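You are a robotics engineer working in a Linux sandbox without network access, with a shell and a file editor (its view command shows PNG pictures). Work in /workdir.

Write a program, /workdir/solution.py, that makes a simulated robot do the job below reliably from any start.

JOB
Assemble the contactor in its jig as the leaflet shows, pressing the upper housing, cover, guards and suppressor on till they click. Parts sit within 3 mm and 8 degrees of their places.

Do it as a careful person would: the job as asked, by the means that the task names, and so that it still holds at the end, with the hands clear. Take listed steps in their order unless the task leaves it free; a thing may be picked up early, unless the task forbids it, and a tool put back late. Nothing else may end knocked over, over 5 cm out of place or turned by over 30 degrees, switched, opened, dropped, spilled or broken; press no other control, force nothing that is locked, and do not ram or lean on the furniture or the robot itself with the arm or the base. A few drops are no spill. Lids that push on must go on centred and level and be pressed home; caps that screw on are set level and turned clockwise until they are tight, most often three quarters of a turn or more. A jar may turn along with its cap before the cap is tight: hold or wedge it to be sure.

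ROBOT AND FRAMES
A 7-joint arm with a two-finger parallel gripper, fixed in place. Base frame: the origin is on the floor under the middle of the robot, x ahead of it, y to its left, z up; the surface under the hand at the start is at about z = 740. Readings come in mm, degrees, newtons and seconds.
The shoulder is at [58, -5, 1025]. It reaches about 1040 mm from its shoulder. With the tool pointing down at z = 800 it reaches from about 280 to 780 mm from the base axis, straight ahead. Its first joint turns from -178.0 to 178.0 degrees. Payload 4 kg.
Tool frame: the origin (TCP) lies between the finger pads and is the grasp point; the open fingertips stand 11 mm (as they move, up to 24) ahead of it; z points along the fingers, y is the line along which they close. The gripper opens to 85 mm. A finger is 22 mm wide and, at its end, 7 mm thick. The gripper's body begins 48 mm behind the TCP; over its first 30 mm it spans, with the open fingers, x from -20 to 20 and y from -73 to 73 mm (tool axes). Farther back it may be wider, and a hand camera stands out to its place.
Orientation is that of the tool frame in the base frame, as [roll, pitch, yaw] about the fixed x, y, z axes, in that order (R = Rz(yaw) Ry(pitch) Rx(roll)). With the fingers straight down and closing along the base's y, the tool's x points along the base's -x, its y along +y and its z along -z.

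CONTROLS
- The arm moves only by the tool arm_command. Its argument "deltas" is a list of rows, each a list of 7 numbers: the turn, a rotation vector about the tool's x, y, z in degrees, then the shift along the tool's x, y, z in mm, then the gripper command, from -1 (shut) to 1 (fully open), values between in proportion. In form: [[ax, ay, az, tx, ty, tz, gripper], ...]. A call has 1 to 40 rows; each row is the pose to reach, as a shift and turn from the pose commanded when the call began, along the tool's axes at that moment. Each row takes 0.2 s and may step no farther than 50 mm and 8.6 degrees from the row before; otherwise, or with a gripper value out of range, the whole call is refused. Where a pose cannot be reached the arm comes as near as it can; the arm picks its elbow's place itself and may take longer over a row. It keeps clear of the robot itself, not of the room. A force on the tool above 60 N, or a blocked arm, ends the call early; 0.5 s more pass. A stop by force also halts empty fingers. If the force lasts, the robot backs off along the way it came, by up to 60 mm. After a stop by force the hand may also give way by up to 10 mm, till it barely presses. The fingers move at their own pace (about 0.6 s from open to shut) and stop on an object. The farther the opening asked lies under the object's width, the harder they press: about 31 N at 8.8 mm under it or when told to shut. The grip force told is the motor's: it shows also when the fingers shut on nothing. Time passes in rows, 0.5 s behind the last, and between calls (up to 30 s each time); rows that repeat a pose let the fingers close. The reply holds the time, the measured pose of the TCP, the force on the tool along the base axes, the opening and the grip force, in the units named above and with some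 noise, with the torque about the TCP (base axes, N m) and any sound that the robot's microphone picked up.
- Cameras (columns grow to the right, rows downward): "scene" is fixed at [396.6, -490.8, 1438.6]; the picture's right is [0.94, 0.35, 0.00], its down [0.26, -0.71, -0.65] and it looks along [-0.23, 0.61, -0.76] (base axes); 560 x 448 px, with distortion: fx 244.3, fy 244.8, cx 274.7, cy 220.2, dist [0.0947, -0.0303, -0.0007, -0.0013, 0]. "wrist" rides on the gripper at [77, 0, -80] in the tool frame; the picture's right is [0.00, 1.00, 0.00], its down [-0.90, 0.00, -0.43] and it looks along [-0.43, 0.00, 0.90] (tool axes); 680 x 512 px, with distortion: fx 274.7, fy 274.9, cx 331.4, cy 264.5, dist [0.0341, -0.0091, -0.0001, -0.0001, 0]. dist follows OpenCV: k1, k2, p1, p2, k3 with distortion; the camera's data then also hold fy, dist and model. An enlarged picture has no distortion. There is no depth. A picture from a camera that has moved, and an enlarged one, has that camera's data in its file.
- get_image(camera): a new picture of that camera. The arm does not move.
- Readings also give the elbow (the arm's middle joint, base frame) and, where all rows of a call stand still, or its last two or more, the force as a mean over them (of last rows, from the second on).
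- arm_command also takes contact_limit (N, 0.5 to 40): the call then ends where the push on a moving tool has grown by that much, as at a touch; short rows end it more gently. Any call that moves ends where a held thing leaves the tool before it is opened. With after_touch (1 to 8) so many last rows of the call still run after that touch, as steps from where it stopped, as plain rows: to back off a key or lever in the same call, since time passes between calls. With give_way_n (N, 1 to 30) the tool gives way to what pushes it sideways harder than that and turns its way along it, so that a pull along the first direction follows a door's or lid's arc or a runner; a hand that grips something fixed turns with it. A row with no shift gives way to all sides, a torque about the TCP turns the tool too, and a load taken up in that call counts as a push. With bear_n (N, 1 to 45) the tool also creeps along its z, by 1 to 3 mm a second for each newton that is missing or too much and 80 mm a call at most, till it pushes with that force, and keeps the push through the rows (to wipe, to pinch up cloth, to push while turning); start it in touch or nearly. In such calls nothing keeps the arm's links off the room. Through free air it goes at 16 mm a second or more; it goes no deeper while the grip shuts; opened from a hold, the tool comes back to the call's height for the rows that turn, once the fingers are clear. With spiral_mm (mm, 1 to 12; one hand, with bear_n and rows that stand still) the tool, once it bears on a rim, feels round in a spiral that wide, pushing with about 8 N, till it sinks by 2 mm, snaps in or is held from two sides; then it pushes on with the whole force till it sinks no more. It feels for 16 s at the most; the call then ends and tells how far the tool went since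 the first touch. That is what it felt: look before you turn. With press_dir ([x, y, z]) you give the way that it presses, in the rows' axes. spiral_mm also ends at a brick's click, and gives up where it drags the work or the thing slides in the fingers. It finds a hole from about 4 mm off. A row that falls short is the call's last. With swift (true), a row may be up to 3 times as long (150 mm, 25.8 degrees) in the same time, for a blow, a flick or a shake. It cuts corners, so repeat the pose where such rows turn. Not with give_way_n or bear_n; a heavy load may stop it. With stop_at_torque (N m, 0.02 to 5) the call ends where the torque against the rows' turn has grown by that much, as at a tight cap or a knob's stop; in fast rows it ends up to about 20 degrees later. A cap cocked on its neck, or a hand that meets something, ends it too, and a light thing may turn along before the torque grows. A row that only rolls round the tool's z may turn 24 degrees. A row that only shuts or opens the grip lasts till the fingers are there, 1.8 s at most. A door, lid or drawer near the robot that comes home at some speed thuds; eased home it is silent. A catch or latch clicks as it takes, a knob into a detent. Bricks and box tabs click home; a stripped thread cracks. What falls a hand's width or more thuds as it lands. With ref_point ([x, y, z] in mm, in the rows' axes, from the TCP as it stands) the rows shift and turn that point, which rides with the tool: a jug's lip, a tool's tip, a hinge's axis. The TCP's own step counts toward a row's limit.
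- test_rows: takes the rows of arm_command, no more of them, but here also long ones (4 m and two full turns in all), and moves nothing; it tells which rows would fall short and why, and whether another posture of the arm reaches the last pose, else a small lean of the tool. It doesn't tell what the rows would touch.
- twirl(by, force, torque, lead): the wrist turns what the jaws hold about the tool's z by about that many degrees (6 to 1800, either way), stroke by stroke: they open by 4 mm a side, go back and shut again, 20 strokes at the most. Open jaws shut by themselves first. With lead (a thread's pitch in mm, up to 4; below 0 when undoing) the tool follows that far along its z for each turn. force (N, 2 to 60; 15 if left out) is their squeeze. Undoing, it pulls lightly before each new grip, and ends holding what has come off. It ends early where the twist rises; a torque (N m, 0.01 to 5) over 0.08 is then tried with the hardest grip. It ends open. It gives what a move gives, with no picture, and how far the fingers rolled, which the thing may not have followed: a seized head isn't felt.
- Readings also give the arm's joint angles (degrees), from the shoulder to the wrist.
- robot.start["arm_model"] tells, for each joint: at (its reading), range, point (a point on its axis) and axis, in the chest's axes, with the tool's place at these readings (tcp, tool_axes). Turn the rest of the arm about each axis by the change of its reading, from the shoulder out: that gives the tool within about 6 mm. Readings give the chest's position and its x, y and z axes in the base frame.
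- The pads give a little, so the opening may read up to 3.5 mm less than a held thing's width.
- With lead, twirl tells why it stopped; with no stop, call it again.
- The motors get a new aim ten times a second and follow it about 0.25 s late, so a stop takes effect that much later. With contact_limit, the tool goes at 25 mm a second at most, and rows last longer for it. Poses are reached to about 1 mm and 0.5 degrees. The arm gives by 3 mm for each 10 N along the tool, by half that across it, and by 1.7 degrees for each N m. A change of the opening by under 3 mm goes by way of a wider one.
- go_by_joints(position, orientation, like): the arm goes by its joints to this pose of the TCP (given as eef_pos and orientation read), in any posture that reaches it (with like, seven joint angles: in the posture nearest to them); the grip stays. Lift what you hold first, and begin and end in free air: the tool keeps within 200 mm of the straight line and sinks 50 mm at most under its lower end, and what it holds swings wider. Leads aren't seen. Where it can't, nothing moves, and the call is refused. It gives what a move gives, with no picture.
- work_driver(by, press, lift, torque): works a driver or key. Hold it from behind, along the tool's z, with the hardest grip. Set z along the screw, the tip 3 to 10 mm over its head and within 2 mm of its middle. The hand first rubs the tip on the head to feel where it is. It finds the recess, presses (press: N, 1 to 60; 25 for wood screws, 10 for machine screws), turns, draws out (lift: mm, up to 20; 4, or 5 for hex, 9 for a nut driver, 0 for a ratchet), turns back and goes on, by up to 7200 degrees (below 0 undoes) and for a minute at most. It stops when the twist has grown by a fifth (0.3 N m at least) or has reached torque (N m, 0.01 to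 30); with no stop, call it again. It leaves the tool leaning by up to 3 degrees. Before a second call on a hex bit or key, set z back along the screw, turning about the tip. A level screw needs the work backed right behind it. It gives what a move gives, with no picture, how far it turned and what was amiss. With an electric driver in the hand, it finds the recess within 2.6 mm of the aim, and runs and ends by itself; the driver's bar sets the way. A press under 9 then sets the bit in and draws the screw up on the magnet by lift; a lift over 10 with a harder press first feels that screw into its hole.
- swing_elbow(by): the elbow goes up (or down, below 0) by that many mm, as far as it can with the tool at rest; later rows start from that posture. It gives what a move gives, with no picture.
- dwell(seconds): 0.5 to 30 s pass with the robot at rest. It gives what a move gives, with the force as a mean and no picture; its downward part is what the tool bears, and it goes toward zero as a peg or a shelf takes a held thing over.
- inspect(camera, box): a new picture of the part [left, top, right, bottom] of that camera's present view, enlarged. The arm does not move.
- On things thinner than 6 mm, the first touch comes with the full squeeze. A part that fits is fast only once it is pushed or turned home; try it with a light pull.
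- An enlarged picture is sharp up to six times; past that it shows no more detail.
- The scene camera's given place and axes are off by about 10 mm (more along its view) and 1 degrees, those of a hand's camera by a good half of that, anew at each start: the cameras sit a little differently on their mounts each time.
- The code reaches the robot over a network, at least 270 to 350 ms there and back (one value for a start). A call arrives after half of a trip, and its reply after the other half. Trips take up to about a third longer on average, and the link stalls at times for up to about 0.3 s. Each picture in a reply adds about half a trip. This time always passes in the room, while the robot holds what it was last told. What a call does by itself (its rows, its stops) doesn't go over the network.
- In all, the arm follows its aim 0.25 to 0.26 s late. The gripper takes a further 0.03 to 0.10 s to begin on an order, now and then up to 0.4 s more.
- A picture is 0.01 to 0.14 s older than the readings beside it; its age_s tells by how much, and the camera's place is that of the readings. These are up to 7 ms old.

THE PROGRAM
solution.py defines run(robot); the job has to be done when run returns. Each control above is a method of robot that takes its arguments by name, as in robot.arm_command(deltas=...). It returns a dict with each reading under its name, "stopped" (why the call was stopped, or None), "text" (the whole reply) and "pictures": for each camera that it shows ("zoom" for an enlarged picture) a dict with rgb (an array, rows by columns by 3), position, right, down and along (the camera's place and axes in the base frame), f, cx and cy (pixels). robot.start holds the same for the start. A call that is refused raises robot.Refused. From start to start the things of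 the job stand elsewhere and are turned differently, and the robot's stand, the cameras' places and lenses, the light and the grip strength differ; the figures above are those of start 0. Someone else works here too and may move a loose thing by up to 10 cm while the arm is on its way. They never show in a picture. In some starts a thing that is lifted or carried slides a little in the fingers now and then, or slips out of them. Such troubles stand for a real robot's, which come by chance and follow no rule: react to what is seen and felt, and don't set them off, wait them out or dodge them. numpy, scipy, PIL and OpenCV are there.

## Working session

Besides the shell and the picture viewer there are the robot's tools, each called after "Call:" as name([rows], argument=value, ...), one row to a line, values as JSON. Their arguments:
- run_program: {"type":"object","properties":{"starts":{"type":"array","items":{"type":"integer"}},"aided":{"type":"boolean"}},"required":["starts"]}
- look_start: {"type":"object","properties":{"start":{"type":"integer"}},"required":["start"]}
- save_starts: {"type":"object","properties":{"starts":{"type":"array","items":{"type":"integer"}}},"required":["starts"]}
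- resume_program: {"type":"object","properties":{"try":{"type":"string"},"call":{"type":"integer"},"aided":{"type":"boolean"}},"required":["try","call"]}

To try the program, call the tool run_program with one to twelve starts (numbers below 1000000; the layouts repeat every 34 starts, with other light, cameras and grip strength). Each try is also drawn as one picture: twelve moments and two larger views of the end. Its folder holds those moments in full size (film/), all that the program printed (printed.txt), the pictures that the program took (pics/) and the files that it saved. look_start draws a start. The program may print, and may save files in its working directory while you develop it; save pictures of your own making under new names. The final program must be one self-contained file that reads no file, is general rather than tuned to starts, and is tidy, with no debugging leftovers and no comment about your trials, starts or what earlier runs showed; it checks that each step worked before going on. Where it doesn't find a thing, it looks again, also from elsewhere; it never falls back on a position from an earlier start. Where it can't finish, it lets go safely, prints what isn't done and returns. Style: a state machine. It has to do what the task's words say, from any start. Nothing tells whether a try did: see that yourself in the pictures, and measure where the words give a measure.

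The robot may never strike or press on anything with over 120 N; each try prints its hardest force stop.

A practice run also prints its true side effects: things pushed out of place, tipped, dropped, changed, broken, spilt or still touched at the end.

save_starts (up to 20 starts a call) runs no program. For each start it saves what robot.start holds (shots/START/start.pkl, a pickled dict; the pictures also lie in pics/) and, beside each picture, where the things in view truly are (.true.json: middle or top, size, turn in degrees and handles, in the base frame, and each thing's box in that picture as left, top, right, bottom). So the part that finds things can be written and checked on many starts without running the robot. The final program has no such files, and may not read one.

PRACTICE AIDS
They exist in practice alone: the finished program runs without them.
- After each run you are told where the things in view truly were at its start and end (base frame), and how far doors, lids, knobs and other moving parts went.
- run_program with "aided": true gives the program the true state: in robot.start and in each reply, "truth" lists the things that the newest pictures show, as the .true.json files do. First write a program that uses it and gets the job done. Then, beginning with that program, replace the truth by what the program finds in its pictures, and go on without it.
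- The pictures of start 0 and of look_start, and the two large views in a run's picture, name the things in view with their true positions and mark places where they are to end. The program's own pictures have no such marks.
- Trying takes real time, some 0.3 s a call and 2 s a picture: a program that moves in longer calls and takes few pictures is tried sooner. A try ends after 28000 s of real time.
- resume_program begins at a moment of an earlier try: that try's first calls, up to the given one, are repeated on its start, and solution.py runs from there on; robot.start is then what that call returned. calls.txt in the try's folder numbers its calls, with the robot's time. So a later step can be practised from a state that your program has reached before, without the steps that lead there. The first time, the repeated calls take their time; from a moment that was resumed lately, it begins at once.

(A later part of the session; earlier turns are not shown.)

```bash
cd /workdir; cat src/3_vision.py
```

```text
# ---------------------------------------------------------------- measuring in pictures

# Per colour: the middle and the spread of log brightness, log red/green and log green/blue, against the table.
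COLOURS = np.array([[-1.9, 0.0, 0.0, 0.75, 0.25, 0.25], [-0.6, -0.05, -0.08, 0.3, 0.09, 0.1],
                    [0.0, 0.0, 0.02, 0.25, 0.07, 0.08], [-0.2, 0.03, 0.2, 0.35, 0.07, 0.09],
                    [-0.6, 0.55, 0.6, 0.6, 0.25, 0.4], [-0.35, 0.13, 0.8, 0.5, 0.11, 0.45],
                    [-0.5, -0.8, 0.4, 0.6, 0.4, 0.25], [-0.9, -0.55, -0.6, 0.6, 0.35, 0.3],
                    [-0.3, 0.0, 0.0, 0.45, 0.1, 0.12]], np.float32)
ON_TABLE = (30, 30, 0.25, 0.25, 0.25, 30)       # how far a fit may stray: shifts, then turns
FREE = (30, 30, 30, 30, 30, 30)
FAINT_EDGE = 0.03
TABLE, TABLE_SLACK = 740.0, 5.0


class View:
    """One enlarged picture with the pose of the camera (x right, y down, z ahead) that took it."""

    def __init__(self, picture, camera, cast, hand=()):
        self.rgb, self.camera, self.hand = picture['rgb'], camera, list(hand)
        self.f, self.centre = picture['f'], np.array([picture['cx'], picture['cy']])
        self.size = np.array(self.rgb.shape[1::-1])
        self.log = np.log(cv2.GaussianBlur(self.rgb.astype(np.float32), (0, 0), 0.7) + 25)
        self.white = (cast * np.percentile(self.rgb[::4, ::4, 1], 85)).astype(np.float32)

    @property
    def eye(self):
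        return self.camera[:3, 3]

    def project(self, points):
        q = (points - self.eye) @ self.camera[:3, :3]
        return q[..., :2] / np.maximum(q[..., 2:], 1) * self.f + self.centre

    def shows(self, points, margin=3):
        uv = self.project(points)
        return np.all((uv > margin) & (uv < self.size - 1 - margin), -1)

    def scale(self, point):
        """Pixels per mm at a point."""
        return self.f / max((point - self.eye) @ self.camera[:3, 2], 1)

    def on_level(self, uv, z):
        ray = np.concatenate([(uv - self.centre) / self.f, np.ones(np.shape(uv)[:-1] + (1,))], -1)
        ray = ray @ self.camera[:3, :3].T
        return self.eye + ray * (z - self.eye[2]) / ray[..., 2:]

    def swung(self, T, source, target):
        """The pose T, swung about the eye from the direction of one point to that of another."""
        axis = np.cross(unit(source - self.eye), unit(target - self.eye))
        return twisted(T, np.r_[0, 0, 0, unit(axis) * math.asin(norm(axis))], self.eye)

    def sample(self, image, points):
        uv = self.project(points).astype(np.float32).reshape(len(points), -1, 2)
        values = cv2.remap(image, uv[..., 0], uv[..., 1], cv2.INTER_LINEAR, borderMode=cv2.BORDER_REPLICATE)
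        return values.reshape(points.shape[:-1] + image.shape[2:])

    def likeness(self, rgb):
        """How much each pixel looks like each colour, from 0 to 1 (colours first)."""
        c = np.log((rgb + 6) / self.white)
        features = np.stack([c[..., 1], c[..., 0] - c[..., 1], c[..., 1] - c[..., 2]], -1)
        return np.stack([np.exp(-0.5 * np.square(np.square((features - k[:3]) / k[3:]).sum(-1) / 2.5))
                         for k in COLOURS])

    def colours(self):
        return self.likeness(cv2.GaussianBlur(self.rgb.astype(np.float32), (0, 0), 0.8))

    def lines(self):
        """A mask of the clear edges in the picture, one pixel wide."""
        gx, gy = ((cv2.Sobel(self.log, -1, *order) * 250).astype(np.int16) for order in ((1, 0), (0, 1)))
        return cv2.Canny(gx, gy, 2000 * FAINT_EDGE, 4000 * FAINT_EDGE, L2gradient=True) > 0


def hidden(view, points, blockers):
    out = ~view.shows(points)
    rays = unit(points - view.eye)
    for shape, T in view.hand + list(blockers):
        centre = apply(T, shape.middle) - view.eye
        near = ~out & (centre @ centre - np.square(rays @ centre) < (shape.radius + 1) ** 2)
        if near.any():
            back = inv(T)
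            out[near] = shape.hides(apply(back, points[near]), apply(back, view.eye), 0.1)
    return out


def visible_edges(view, shape, T, blockers=(), every=1):
    """Points on the edges in sight: place, direction, direction across (as seen) and weight."""
    eye = apply(inv(T), view.eye)
    point, along, a, b, bevel, wire = (v[::every] for v in (shape.edge, shape.along, shape.face_a,
                                                            shape.face_b, shape.bevel, shape.wire))
    sight = unit(eye - point)
    across = np.cross(sight, along)
    foreshortening = np.linalg.norm(across, axis=1)
    across = unit(across)
    facing_a, facing_b = (sight * a).sum(1), (sight * b).sum(1)
    outline = facing_a * facing_b < 0
    out_a, out_b = (across * a).sum(1), (across * b).sum(1)
    cut = np.where(outline, np.where(np.abs(out_a) < np.abs(out_b), out_a, out_b), (out_a + out_b) / 2)
    seen = (foreshortening > 0.35) & ((np.maximum(facing_a, facing_b) > 0.1) | (wire != 0))
    seen[seen] = ~shape.hides((point + 0.25 * (a + b))[seen], eye)
    point = apply(T, point + (wire - bevel * cut)[:, None] * across)
    seen[seen] = ~hidden(view, (point + 0.5 * (a + b) @ T[:3, :3].T)[seen], blockers)
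    weight = np.where(outline | (np.abs(a - b).sum(1) == 0), 1.0, 0.3) * foreshortening
    return point[seen], along[seen] @ T[:3, :3].T, across[seen] @ T[:3, :3].T, weight[seen]


def visible_spots(view, shape, T, blockers=(), every=1):
    """Points on the faces in sight: place, colour and weight."""
    eye = apply(inv(T), view.eye)
    point, normal = shape.spot[::every], shape.spot_normal[::every]
    facing = (unit(eye - point) * normal).sum(1)
    point = point + 0.3 * normal
    seen = facing > 0.25
    seen[seen] = ~shape.hides(point[seen], eye)
    point = apply(T, point)
    seen[seen] = ~hidden(view, point[seen], blockers)
    return point[seen], shape.spot_colour[::every][seen], facing[seen]


class Edges:
    """The steps in brightness or colour that a picture has near each visible edge of a model."""

    def __init__(self, view, shape, T, reach, blockers=()):
        self.point, along, self.across, self.weight = visible_edges(view, shape, T, blockers)
        self.pixel = 1 / view.scale(apply(T, shape.middle))
        step = max(0.6 * self.pixel, reach / 20)
        count = int(reach / step) + 3
        self.offset = np.zeros((len(self.point), 2 * count - 3))
        self.strength = self.offset.copy()
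        if not len(self.point):
            return
        offsets = np.arange(-count, count + 1) * step
        lengthwise = np.linspace(-0.4, 0.4, 3) * shape.pitch
        grid = (self.point[:, None, None] + offsets[:, None, None] * self.across[:, None, None]
                + lengthwise[:, None] * along[:, None, None])
        profile = view.sample(view.log, grid).mean(2)
        slope = np.sqrt(np.square(profile[:, 2:] - profile[:, :-2]).mean(2))
        before, here, after = slope[:, :-2], slope[:, 1:-1], slope[:, 2:]
        peak = (here >= before) & (here > after) & (here > FAINT_EDGE / 2)
        fraction = 0.5 * (before - after) / np.minimum(before - 2 * here + after, -1e-9)
        self.offset = offsets[2:-2] + np.clip(fraction, -0.5, 0.5) * step
        self.strength = np.where(peak, here / (here + 2 * FAINT_EDGE), 0)

    def nearest(self, expected, spread):
        """The likeliest step for each point: its offset and how much it counts."""
        merit = self.strength * np.exp(-0.5 * np.square((self.offset - expected[:, None]) / spread))
        rows, best = np.arange(len(merit)), merit.argmax(1)
        return self.offset[rows, best], merit[rows, best] * self.weight

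    def jacobian(self, about):
        return np.c_[self.across, np.cross(self.point - about, self.across)]


def stiffness(slack, axes):
    """The weight that holds a twist near zero, from its slack along and about the given axes."""
    rotate = np.kron(np.eye(2), axes)
    return rotate @ np.diag(1 / np.square(np.r_[slack[:3], np.radians(slack[3:])])) @ rotate.T


def fit(views, shape, T, slack=ON_TABLE, axes=np.eye(3), blockers=(), reach=2.5, anchor=None):
    """Draw the pose T onto the edges in the pictures; slack tells how far it may stray from the anchor."""
    anchor = T if anchor is None else anchor
    prior = stiffness(slack, axes)
    for reach in (reach, reach / 2, reach / 3):
        about = apply(T, shape.middle)
        found = [Edges(view, shape, T, max(reach, 2.5 / view.scale(about)), blockers) for view in views]
        if sum(len(edges.point) for edges in found) < 10:
            break
        strayed = np.r_[about - apply(anchor, shape.middle), np.radians(turn_between(anchor, T))]
        twist = np.zeros(6)
        for share in (0.7, 0.5, 0.35, 0.25):
            left, right = prior.copy(), -prior @ strayed
            for edges in found:
                J, spread = edges.jacobian(about), max(share * reach, 0.2, 0.8 * edges.pixel)
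                offset, weight = edges.nearest(J @ twist, spread)
                left += J.T * weight @ J / (4 * spread ** 2)
                right += J.T * weight @ offset / (4 * spread ** 2)
            twist = np.linalg.solve(left, right)
        T = twisted(T, twist, about)
    return T


def agreement(view, shape, T, blockers=()):
    """How well the picture bears out the edges and the colours of a model, from 0 to 1 each."""
    spread = max(0.35, 1.0 / view.scale(apply(T, shape.middle)))
    edges = Edges(view, shape, T, 3 * spread, blockers)
    if len(edges.point) < 10:
        return 0.0, 0.0
    edge = edges.nearest(np.zeros(len(edges.point)), spread)[1].sum() / edges.weight.sum()
    if shape.see_through:
        edge = min(1.0, 1.15 * edge)        # thin bright wire shows only part of its edges
    point, colour, weight = visible_spots(view, shape, T, blockers)
    if len(point) < 4:
        return edge, edge
    u, v = view.project(point).round().astype(int).T
    like = view.colours[colour, v, u] * weight
    shares = [(like[colour == c].sum(), weight[colour == c].sum()) for c in set(colour)]
    return edge, sum(a / b ** 0.5 for a, b in shares) / sum(b ** 0.5 for _, b in shares)


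class Window:
    """A small copy of a picture round a point, as layers: edges in twelve directions, then the colours."""

    def __init__(self, view, shape, centre, within, known=()):
        self.view, self.shape, self.centre = view, shape, centre
        self.zoom = min(1.0, 1 / (float(np.clip(shape.radius / 20, 0.8, 2.2)) * view.scale(centre)))
        self.slide = int(within * view.scale(centre) * self.zoom) + 1
        half = self.slide + int(1.5 * (shape.radius + 8) * view.scale(centre) * self.zoom)
        self.origin = view.project(centre) - half / self.zoom

        def shrunk(image):
            return cv2.warpAffine(cv2.GaussianBlur(image.astype(np.float32), (0, 0), 0.45 / self.zoom),
                                  self.zoom * np.c_[np.eye(2), -self.origin], (2 * half + 1,) * 2,
                                  borderMode=cv2.BORDER_REPLICATE)

        rgb = shrunk(view.rgb)
        gx, gy = (cv2.Sobel(np.log(rgb + 25), -1, *order) / 4 for order in ((1, 0), (0, 1)))
        total = np.sqrt((gx * gx + gy * gy).mean(2)) + 1e-6
        strength, colours = total ** 2 / (total ** 2 + (3 * FAINT_EDGE) ** 2), view.likeness(rgb)
        if known:           # what the known things account for counts less
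            strength *= 1 - 0.8 * shrunk(distance_from_edges(view, known, known) < 0.9 / self.zoom)
            colours *= 1 - 0.6 * shrunk(distance_from(view, [body for body in known if body[0] is shape]) < 2)
        layers = []
        for angle in np.arange(12) * math.pi / 12:
            part = np.sqrt(np.square(gx * math.cos(angle) + gy * math.sin(angle)).mean(2))
            layers.append(cv2.GaussianBlur((part / total) ** 8 * strength, (0, 0), 0.8) * 1.3)
        self.patches = sliding_window_view(np.concatenate([layers, colours]), (2 * self.slide + 1,) * 2, (1, 2))

    def scores(self, T, blockers=(), turns=(np.eye(4),)):
        """For each turn of the pose T, how well the model matches as it slides over the window."""
        view = self.view
        point, along, _, weight = visible_edges(view, self.shape, T, blockers, 2)
        spot, colour, facing = visible_spots(view, self.shape, T, blockers, 4)
        facing = facing / np.sqrt(np.bincount(colour, facing)[colour]) if len(spot) else facing
        trust = min(1.0, weight.sum() * self.shape.pitch / (3 * self.shape.radius)) ** 0.5     # a small outline fits anywhere
        weight = np.r_[0.75 * trust * weight / weight.sum(), 0.25 * facing / facing.sum()].astype(np.float32)
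        for turn in turns:
            uv = view.project(apply(turn, np.r_[point, spot]))
            run = view.project(apply(turn, point + along)) - uv[:len(point)]
            layer = np.r_[np.round(np.arctan2(run[:, 0], -run[:, 1]) * 12 / math.pi).astype(int) % 12, 12 + colour]
            corner = np.round((uv - self.origin) * self.zoom).astype(int) - self.slide
            u, v = np.clip(corner, 0, self.patches.shape[1] - 1).T
            yield np.tensordot(weight, self.patches[layer, v, u], 1)

    def search(self, poses, blockers=(), keep=1, spins=(0,), level=True):
        """The best matches, as (score, pose), of the poses spun about the vertical or else the line of sight."""
        view = self.view
        axis = UP if level else unit(view.eye - self.centre)
        turns = [twisted(np.eye(4), np.r_[0, 0, 0, math.radians(spin) * axis], self.centre) for spin in spins]
        found = []
        for T in poses:
            score, turn = max(zip(self.scores(T, blockers, turns), turns), key=lambda pair: pair[0].max())
            shift = (np.array(np.unravel_index(score.argmax(), score.shape)[::-1]) - self.slide) / self.zoom
            middle = apply(turn @ T, self.shape.middle)
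            moved = view.on_level(view.project(middle) + shift, middle[2])
            found.append((score.max(), shifted(turn @ T, moved - middle) if level else view.swung(turn @ T, middle, moved)))
        return sorted(found, key=lambda pair: -pair[0])[:keep]


def search(view, shape, poses, within, blockers=(), keep=1, spins=(0,)):
    centre = np.mean([apply(T, shape.middle) for T in poses], 0)
    return Window(view, shape, centre, within).search(poses, blockers, keep, spins)


def calibrate(shots, mount, jig):
    """The camera's mount on the tool and the jig's pose, from pictures of the jig: (tool pose, view) each."""
    corners = np.array(list(itertools.product((-50, 50), (-40, 40), (10, 20))), float)
    sightings = []
    for tool, view in shots:
        view.camera = tool @ mount
        T = search(view, JIG, [jig], 32)[0][1]
        T = fit([view], JIG, fit([view], JIG, T, FREE, reach=4), FREE, reach=1.5)
        if agreement(view, JIG, T)[0] > 0.33:
            sightings.append((tool, apply(inv(view.camera) @ T, corners)))
    if len(sightings) < 4:
        return None

    def poses(x):
        return mount @ pose(x[:3], *x[3:6]), pose((*jig[:2, 3] + x[6:8], TABLE + x[8]), rz=heading(jig[:, 0]) + x[9])

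    def misfit(x):
        on_tool, T = poses(x)
        expected = np.array([apply(inv(tool @ on_tool) @ T, corners) for tool, _ in sightings])
        seen = np.array([points for _, points in sightings])
        return np.r_[(np.cross(unit(seen), expected) / 0.3).ravel() / 2, x / [8, 8, 8, 2, 2, 2, 30, 30, TABLE_SLACK, 10]]

    best = least_squares(misfit, np.zeros(10), loss='soft_l1')
    return (*poses(best.x), 0.6 * math.sqrt(3 * np.mean(np.square(best.fun[:-10]))))


def distance_from(view, bodies):
    """For each pixel, how many pixels away the nearest of the bodies shows."""
    free = np.ones(view.size[::-1], np.uint8)
    for shape, T in bodies:
        corners = apply(T, shape.corners)
        ahead = ((corners - view.eye) @ view.camera[:3, 2]).min(1) > 5
        for outline in np.round(view.project(corners[ahead])).astype(np.int32):
            cv2.fillConvexPoly(free, cv2.convexHull(outline), 0)
    return cv2.distanceTransform(free, cv2.DIST_L2, 3)


def distance_from_edges(view, bodies, blockers):
    """For each pixel, how many pixels away the nearest edge of the bodies shows."""
    free = np.ones(view.size[::-1], np.uint8)
    for shape, T in bodies:
        point, along = visible_edges(view, shape, T, [body for body in blockers if body[1] is not T])[:2]
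        strokes = view.project(point[:, None] + [[-0.7], [0.7]] * along[:, None] * shape.pitch)
        cv2.polylines(free, list(np.round(strokes).astype(np.int32)), False, 0)
    return cv2.distanceTransform(free, cv2.DIST_L2, 3)


def completeness(view, shape, T, others):
    """The share of the picture's edges, on and round a model, that the model accounts for."""
    scale = view.scale(apply(T, shape.middle))
    away = distance_from(view, [(shape, T)])
    lines = view.lines & (away < 7 * scale) & ((away == 0) | (distance_from(view, view.hand + others) > 2 + scale))
    on_edge = distance_from_edges(view, [(shape, T)], others)[lines] < 1.1 + 0.25 * scale
    return (2 * on_edge.sum() + (away[lines] < 1.5 + 0.5 * scale).sum()) / (3 * lines.sum() + 3)


def grade(views, shape, T, blockers=()):
    """How well the pictures bear out a thing that is held or built in, from 0 to 1."""
    return float(np.mean([np.dot(agreement(view, shape, T, blockers), (0.75, 0.25)) for view in views]))


def merit(views, shape, T, others):
    """How well a loose part explains the pictures, from 0 to 1; a part that is mostly hidden counts less."""
    points = apply(T, shape.skin[::12])
    shown = np.array([1.001 - hidden(view, points + 1.5 * unit(view.eye - points), others).mean() for view in views])
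    scores = [0.65 * grade([view], shape, T, others) + 0.35 * completeness(view, shape, T, others) for view in views]
    return min(1, 0.25 + np.sort(shown)[-2:].mean()) * float(np.average(scores, weights=shown ** 2))


def best(things):
    return max(things, key=lambda thing: thing.score)


def polish(views, kind, T, slack, others, judge=merit, axes=np.eye(3), stride=2.0):
    """Fit the pose T to the pictures, starting also from either side of it, for as long as that does better."""
    def fitted(start):
        pose_ = fit(views, kind.shape, start, slack, axes, others, anchor=T)
        return Thing(kind, pose_, judge(views, kind.shape, pose_, others))

    found = fitted(T)
    ways = [way for way in found.pose[:3, :3].T if np.abs(way @ axes) @ np.minimum(slack[:3], 2) > 1.2]
    for _ in range(3):
        other = best([found] + [fitted(shifted(found.pose, side * stride * way)) for way in ways for side in (-1, 1)])
        found, gain = other, other.score - found.score
        if gain < 0.01:
            break
    return found


def match(views, kind, poses, within, others):
    """The best sighting of a part that lies level in about one of the poses."""
    found = [Thing(kind, poses[0])]
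    for score, T in search(views[0], kind.shape, poses, within, others, 2, (-5, 0, 5)):
        if score > 0.2:
            T = fit(views, kind.shape, T, blockers=others)
            found.append(Thing(kind, T, merit(views, kind.shape, T, others)))
    found = best(found)
    return polish(views, kind, found.pose, ON_TABLE, others) if found.score > 0.42 else found


def lying(kind, place, level, rest):
    """Poses of a part in one of its rests, turned every way, with its middle over a place."""
    poses = [turn @ kind.rests[rest] for turn in kind.turns(15, rest)]
    return [shifted(T, np.r_[place[:2] - apply(T, kind.shape.middle)[:2], level]) for T in poses]


def tumbled(kind, middle, sight):
    """Poses of a part that show each of its sides along a line of sight."""
    height = np.linspace(-1, 1, 162)[1:-1]
    sides = np.c_[np.sqrt(1 - height ** 2)[:, None] * np.c_[np.cos(2.4 * np.arange(160)), np.sin(2.4 * np.arange(160))], height]
    poses = []
    for side in sides[[side[0] >= max((twin[0, :3] @ side for twin in kind.twins)) - 0.01 for side in sides]]:
        T = np.eye(4)
        T[:3, :3] = Rotation.align_vectors([sight], [side])[0].as_matrix()
        poses.append(shifted(T, middle - apply(T, kind.shape.middle)))
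    return poses


def triangulated(windows, T):
    """The pose T, as the first window shows it, moved along the line of sight to where the others match best."""
    middle = apply(T, windows[0].shape.middle)
    shifts = np.arange(-40, 41)[:, None] * unit(middle - windows[0].view.eye)
    total = 0
    for window in windows:
        centred = window.view.swung(T, middle, window.centre)
        uv = (window.view.project(middle + shifts) - window.view.project(window.centre)) * window.zoom + window.slide
        scores = cv2.dilate(next(window.scores(centred)), np.ones((3, 3), np.uint8))
        total = total + cv2.remap(scores, uv[None].astype(np.float32), None, cv2.INTER_LINEAR)[0]
    return total.max(), shifted(T, shifts[total.argmax()])


def match_freely(views, kind, middle, within, others, hints):
    """The sightings of a part that may lie tilted in any way, near a point or about as the hints tell."""
    def fitted(T):
        for reach in max(3.0, shape.radius / 10) * np.array([1.5, 1]):
            T = fit(views, shape, T, FREE, blockers=others, reach=reach)
        return Thing(kind, T, merit(views, shape, T, others))

    shape, rough = kind.shape, []
    windows = [Window(view, shape, middle, within, others) for view in views]
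    for i, window in enumerate(windows):
        poses = tumbled(kind, middle, unit(window.view.eye - middle))
        rough += [triangulated(windows[i:] + windows[:i], T)
                  for _, T in window.search(poses, (), 40, range(0, 360, 8), level=False)]
    found = [fitted(T) for T in hints + [T for _, T in sorted(rough, key=lambda pair: -pair[0])[:14]]]
    upturned = best(found).pose @ pose(2 * shape.middle * (0, 1, 1), rx=180)        # has much the same outline
    found += [fitted(upturned @ pose(share * shape.radius * UP)) for share in (-0.15, 0, 0.15)]
    found.sort(key=lambda thing: -thing.score)
    return [polish(views, kind, thing.pose, FREE, others) for thing in found[:3]]


def peaks(image, width, floor, apart, most):
    """The highest spots of an image, smoothed over width, that lie apart from each other."""
    image = cv2.GaussianBlur(image.astype(np.float32), (0, 0), width / 2.5)
    found = []
    while len(found) < most and image.max() > floor:
        v, u = np.unravel_index(image.argmax(), image.shape)
        found.append(np.array([u, v], float))
        cv2.circle(image, (int(u), int(v)), int(apart), 0, -1)
    return found


def clues(view, kind, level, free, by_colour):
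    """Places in the free part of a picture where a part may lie: patches of its colour, or any outline."""
    scale = view.scale(view.on_level(view.size / 2, level))
    brush = np.ones((2 * int(3 * scale) + 1,) * 2, np.uint8)
    blobs = cv2.dilate((view.lines & free).astype(np.uint8), brush)
    cv2.drawContours(blobs, cv2.findContours(blobs, cv2.RETR_EXTERNAL, cv2.CHAIN_APPROX_SIMPLE)[0], -1, 1, -1)
    blobs = (cv2.erode(blobs, brush) > 0) & free
    width = kind.colour_area ** 0.5 if by_colour else 1.2 * kind.shape.radius
    found = peaks(view.colours[kind.colour] * blobs if by_colour else blobs, scale * width, 0.2,
                  scale * kind.shape.radius * 0.9, 10)
    return [view.on_level(uv, level + kind.shape.bounds[1, 2] * 0.6) for uv in found]


def in_sight(view, thing):
    return not hidden(view, apply(thing.pose, thing.kind.shape.corners.reshape(-1, 3)), ()).any()


def find_jig(view):
    """The jig's pose in a wide picture, found from its yellow label; None if it is not there."""
    found, label = (0.4, None), (0, 43, 0)
    for uv in peaks(view.colours[BRASS], 12, 0.1, 30, 12):
        place = np.r_[view.on_level(uv, TABLE + 10)[:2], TABLE]
        if norm(place[:2]) < 900:
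            poses = [pose(place, rz=yaw) @ pose(label) for yaw in range(0, 360, 6)]
            T = fit([view], JIG, search(view, JIG, poses, 30)[0][1], (30, 30, 10, 0.3, 0.3, 30), reach=5)
            found = max(found, (grade([view], JIG, T), T), key=lambda pair: pair[0])
    return found[1]
```

```bash
cd /workdir; cat src/4_bench.py; cat dev/t48.py dev/sv.py
```

```text
# ---------------------------------------------------------------- the bench and the order of work

@dataclass(frozen=True)
class Step:
    """One part to put in: the step whose part takes it (None: the jig) and its seat in that part's frame."""
    kind: Kind
    host: int | None
    seat: np.ndarray
    entry: float            # how far above the seat the part meets the first rim
    click: bool = False


def step(name, host, xyz, entry, turn=0, click=False):
    return Step(KINDS[name], host, pose(xyz, rz=turn), entry, click)


STEPS = [step('lower housing', None, (0, 0, 10), 10), step('core', 0, (0, 0, 3), 43), step('coil', 1, (0, 0, 10), 20),
         step('spring', 2, (0, 0, 19), 4), step('carrier', 0, (0, 0, 38.5), 8),
         step('upper housing', 0, (0, 0, 36), 43, click=True),
         *(step('terminal', 5, (27 * side, y * side, 24), 6, 90 - 90 * side) for side in (1, -1) for y in POLES),
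         *(step('bridge', 4, (0, y, 25), 8) for y in POLES),
         step('cover', 5, (0, 0, 30), 10, click=True),
         *(step('guard', 5, (35.5 * side, 0, 30), 11, click=True) for side in (1, -1)),
         step('suppressor', 15, (0, 0, 25), 5, click=True)]

WORK_AREA = np.array([[-480, -420], [396, 330]])        # in the jig's frame
SURVEY_ORDER = ('guard', 'suppressor', 'carrier', 'terminal', 'bridge', 'coil', 'upper housing', 'lower housing',
                'cover', 'core', 'spring')
CLEAR, LIKELY, FAINT = 0.62, 0.52, 0.38                 # scores of sightings
SEATED = (1.5, 1.5, 0.3, 0.5, 0.5, 3)                   # how far a part may stray from its seat


def in_work_area(place):
    return np.all((place > WORK_AREA[0]) & (place < WORK_AREA[1]), -1)


class Bench:
    """What is known of the table: its fixtures, the loose parts and the parts that are in place."""

    def __init__(self, jig):
        self.jig, self.level = jig, jig[2, 3]
        self.fixtures = [(JIG, jig), (LONG_RACK, jig @ pose((265, -50, 0))), (SHORT_RACK, jig @ pose((0, 120, 0))),
                         (LEAFLET, jig @ pose((0, 185, 0)))]
        self.seated, self.sighted = [], []

    def find_leaflet(self, view):
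        poses = [self.fixtures[-1][1] @ pose(rz=a) for a in range(-8, 9)]
        self.fixtures[-1] = LEAFLET, search(view, LEAFLET, poses, 50)[0][1]
        self.measure_leaflet([view])

    def measure_leaflet(self, views):
        self.fixtures[-1] = LEAFLET, fit(views, *self.fixtures[-1], reach=6)

    def needed(self, kind):
        return sum(step.kind is kind for step in STEPS[len(self.seated):])

    def loose(self, kind=None):
        """The likeliest sightings, as many of each kind as are still needed."""
        kinds = [kind] if kind else KINDS.values()
        return [t for kind in kinds for t in [t for t in self.sighted if t.kind is kind][:self.needed(kind)]]

    def missing(self, kind, score):
        """How many parts of a kind have no sighting with more than that score."""
        return self.needed(kind) - sum(thing.score > score for thing in self.loose(kind))

    def fixed(self):
        return self.fixtures + [thing.body for thing in self.seated]

    def bodies(self, but=None):
        return self.fixed() + [thing.body for thing in self.loose() if thing is not but]

    def known(self, score=CLEAR):
        return self.fixed() + [thing.body for thing in self.loose() if thing.score > score]

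    def possible(self, thing):
        """Whether a sighting lies in the work area, above the table and not inside something that is fixed."""
        points, place = apply(thing.pose, thing.kind.bulk), apply(inv(self.jig), thing.middle)[:2]
        near = [(shape, T) for shape, T in self.fixed()
                if norm(apply(T, shape.middle) - thing.middle) < shape.radius + thing.kind.shape.radius]
        sunk = any(shape.contains(apply(inv(T), points), -0.3).mean() > (0.1 if shape is JIG else 0.35)
                   for shape, T in near)        # other models leave out their pockets
        return not sunk and points[:, 2].min() > self.level - 4 and in_work_area(place)

    def on_assembly(self, thing):
        return np.all(np.abs(apply(inv(self.jig), thing.middle)[:2]) < (55, 40))

    def add(self, things):
        """Take in sightings; of two that claim the same room, the better one stays."""
        kept = []
        for thing in sorted(self.sighted + things, key=lambda thing: -thing.score):
            if thing.score > FAINT and not any(thing.overlaps(other) for other in kept):
                kept.append(thing)
        self.sighted = kept

    def forget(self, thing):
        self.sighted = [other for other in self.sighted if other is not thing]

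    def doubt(self, view):
        """Drop the sightings that a new picture does not bear out."""
        for thing in [thing for thing in self.sighted if in_sight(view, thing)]:
            self.forget(thing)
            if merit([view], *thing.body, self.known()) > max(thing.score - 0.15, LIKELY):
                self.add([thing])

    def read(self, views):
        """Look through pictures for the parts that are missing: upright ones first, then fallen ones."""
        areas = []
        for view in views:
            pixels = np.stack(np.meshgrid(*(np.arange(n) for n in view.size)), -1)
            place = apply(inv(self.jig), view.on_level(pixels, self.level))[..., :2]
            areas.append(in_work_area(place))
        for (upright, enough), by_colour in itertools.product(((True, CLEAR), (False, LIKELY)), (True, False)):
            for kind, (view, area) in itertools.product((KINDS[name] for name in SURVEY_ORDER), zip(views, areas)):
                if self.missing(kind, enough) and (kind.colour != PLAIN or not by_colour):
                    known = self.known(enough)
                    free = area & (distance_from(view, known + view.hand) > 6)
                    found = [match([view], kind, lying(kind, place, self.level, rest), 0.4 * kind.shape.radius + 6, known)
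                             for place in clues(view, kind, self.level, free, by_colour)
                             for rest in ([0] if upright else range(1, len(kind.rests)))]
                    self.add([thing for thing in found if self.possible(thing)])

    def identify(self, views, place, within):
        """The best account of what lies near a place: a missing part in one of its rests, or the next one tilted."""
        kind, known, found = self.step.kind, self.known(), []
        if place[2] < self.level + 45:
            found = [match(views, other, lying(other, place, self.level, rest), within, known)
                     for other in KINDS.values() if other is kind or self.missing(other, CLEAR)
                     for rest in range(len(other.rests))]
        hints = [thing.pose for thing in found if thing.kind is kind]
        if norm(place[:2] - self.jig[:2, 3]) < 70:
            perched = lying(kind, place, self.top(), 0)
            hints += [search(view, kind.shape, perched, within, known, 1, (-5, 0, 5))[0][1] for view in views]
        found = best([Thing(kind, pose(place))] + [thing for thing in found if self.possible(thing)])
        tilted = [] if found.score > 0.72 else match_freely(views, kind, place, within, known, hints)
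        return best([found] + [thing for thing in tilted
                               if self.possible(thing) and thing.score > max(found.score, LIKELY + 0.04) + 0.03])

    @property
    def step(self):
        return STEPS[len(self.seated)]

    def host(self):
        return self.fixtures[0] if self.step.host is None else self.seated[self.step.host].body

    def seat(self):
        """Where the next part goes."""
        return self.host()[1] @ self.step.seat

    def see_seated(self, views, seat):
        """The next part as it sits in its seat; None if the pictures do not show it there."""
        found = polish(views, self.step.kind, seat, SEATED, self.fixed(), grade, stride=1)
        return found if found.score > LIKELY and norm(found.pose[:3, 3] - seat[:3, 3]) < 2.5 else None

    def measure_host(self, view, blockers):
        """Follow the part that is to take the next one, as it may have shifted within its play."""
        if self.step.host is not None:
            host = self.seated[self.step.host]
            blockers = blockers + [body for body in self.fixed() if body[1] is not host.pose]
            host.pose = fit([view], *host.body, (0.5, 0.5, 0.1, 0.1, 0.1, 0.6), blockers=blockers, reach=1.5)

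    def top(self):
        """The height of the assembly."""
        return max(apply(T, shape.bounds)[:, 2].max() for shape, T in [self.fixtures[0]] + [t.body for t in self.seated])

    def floor(self):
        """The height that is clear of every loose part, wherever it may have been moved."""
        heights = [step.kind.shape.bounds[1, 2] for step in STEPS[len(self.seated) + 1:]]
        return self.level + max(heights + [20]) + 9

    def clearings(self, thing):
        """The three roomiest places on the table that lie handy to the arm."""
        skins = np.concatenate([apply(T, shape.skin[::25])[:, :2] for shape, T in self.bodies(but=thing)])
        places = [apply(self.jig, (x, y, 0)) for x in range(-280, 281, 20) for y in range(-220, 101, 20)]
        merits = [min(np.linalg.norm(skins - p[:2], axis=1).min(), 80 + thing.kind.shape.radius)
                  - 0.25 * abs(norm(p[:2]) - 510) - 0.03 * norm(p - thing.middle) for p in places]
        chosen = []
        for i in np.argsort(merits)[::-1]:
            if all(norm(places[i] - other) > 90 for other in chosen):
                chosen.append(places[i])
        return chosen[:3]
from lib import *
import sys
C=[c for c in pickle.load(open('tilted.pkl','rb')) if c[2] not in ('bridge','terminal')]
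def views_of(run,ns):
    V=pickle.load(open(f'/workdir/runs/{run}/views.pkl','rb'))
    F=sorted(glob.glob(f'/workdir/runs/{run}/pics/*_zoom.png'),key=lambda x:int(os.path.basename(x).split('_')[0]))
    if len(F)>len(V): F=F[-len(V):]
    out=[]
    for (n,v),f in zip(V.items(),F):
        if n in ns: out.append(View(dict(rgb=np.ascontiguousarray(cv2.imread(f)[...,::-1]),f=v['f'],cx=v['cx'],cy=v['cy']),v['camera'],v['cast'],fingers(v['tool'],v['width'])))
    return out
def case(run,n):
    c=pickle.load(open(f'/workdir/runs/{run}/study{n:04d}.pkl','rb'))
    b=Bench(c['jig']); b.fixtures[-1]=(LEAFLET,c['leaflet']); b.seated,b.sighted,f=([Thing(KINDS[n],T,sc) for n,T,sc in c[k]] for k in ('seated','sighted','found'))
    return b,views_of(run,c['ns']),c['place'],c['within'],f[0]
tilt=lambda T:math.degrees(math.acos(np.clip(T[2,2],-1,1)))
if __name__=='__main__':
  for run,n,name,q in C:
    b,vs,place,within,t=case(run,n); kind=KINDS[name]; known=b.known(); shape=kind.shape
    windows, rough = [Window(view, shape, place, within, known) for view in vs], []
    for i, window in enumerate(windows):
        poses = tumbled(kind, place, unit(window.view.eye - place))
        rough += [triangulated(windows[i:] + windows[:i], T) for _, T in window.search(poses, (), 40, range(0, 360, 8), level=False)]
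    rough.sort(key=lambda p:-p[0])
    good=[(i,round(float(s),2)) for i,(s,T) in enumerate(rough) if norm(apply(T,shape.middle)-q['centre'])<7 and abs(tilt(T)-q['tilt'])<15]
    print(run,n,name,'tilt',q['tilt'],'off',(q['centre']-place).round(),within,'old %.2f err %.1f'%(t.score,norm(t.middle-q['centre'])),'top %.2f'%rough[0][0],good[:3],'possible before',good and sum(b.possible(Thing(kind,T)) for s,T in rough[:good[0][0]]),flush=True)
# sv.py run:n ... : the three study pictures with the found pose
from lib import *
ims=[]
for a in sys.argv[1:]:
    run,n=a.split(':'); b,vs,place,within,t=study_case(run,int(n))
    for v in vs:
        im=draw(v,[t.body],b.fixed()); ims.append(im)
cv2.imwrite('/tmp/m.png',mont(ims,3,scale=0.72))
```

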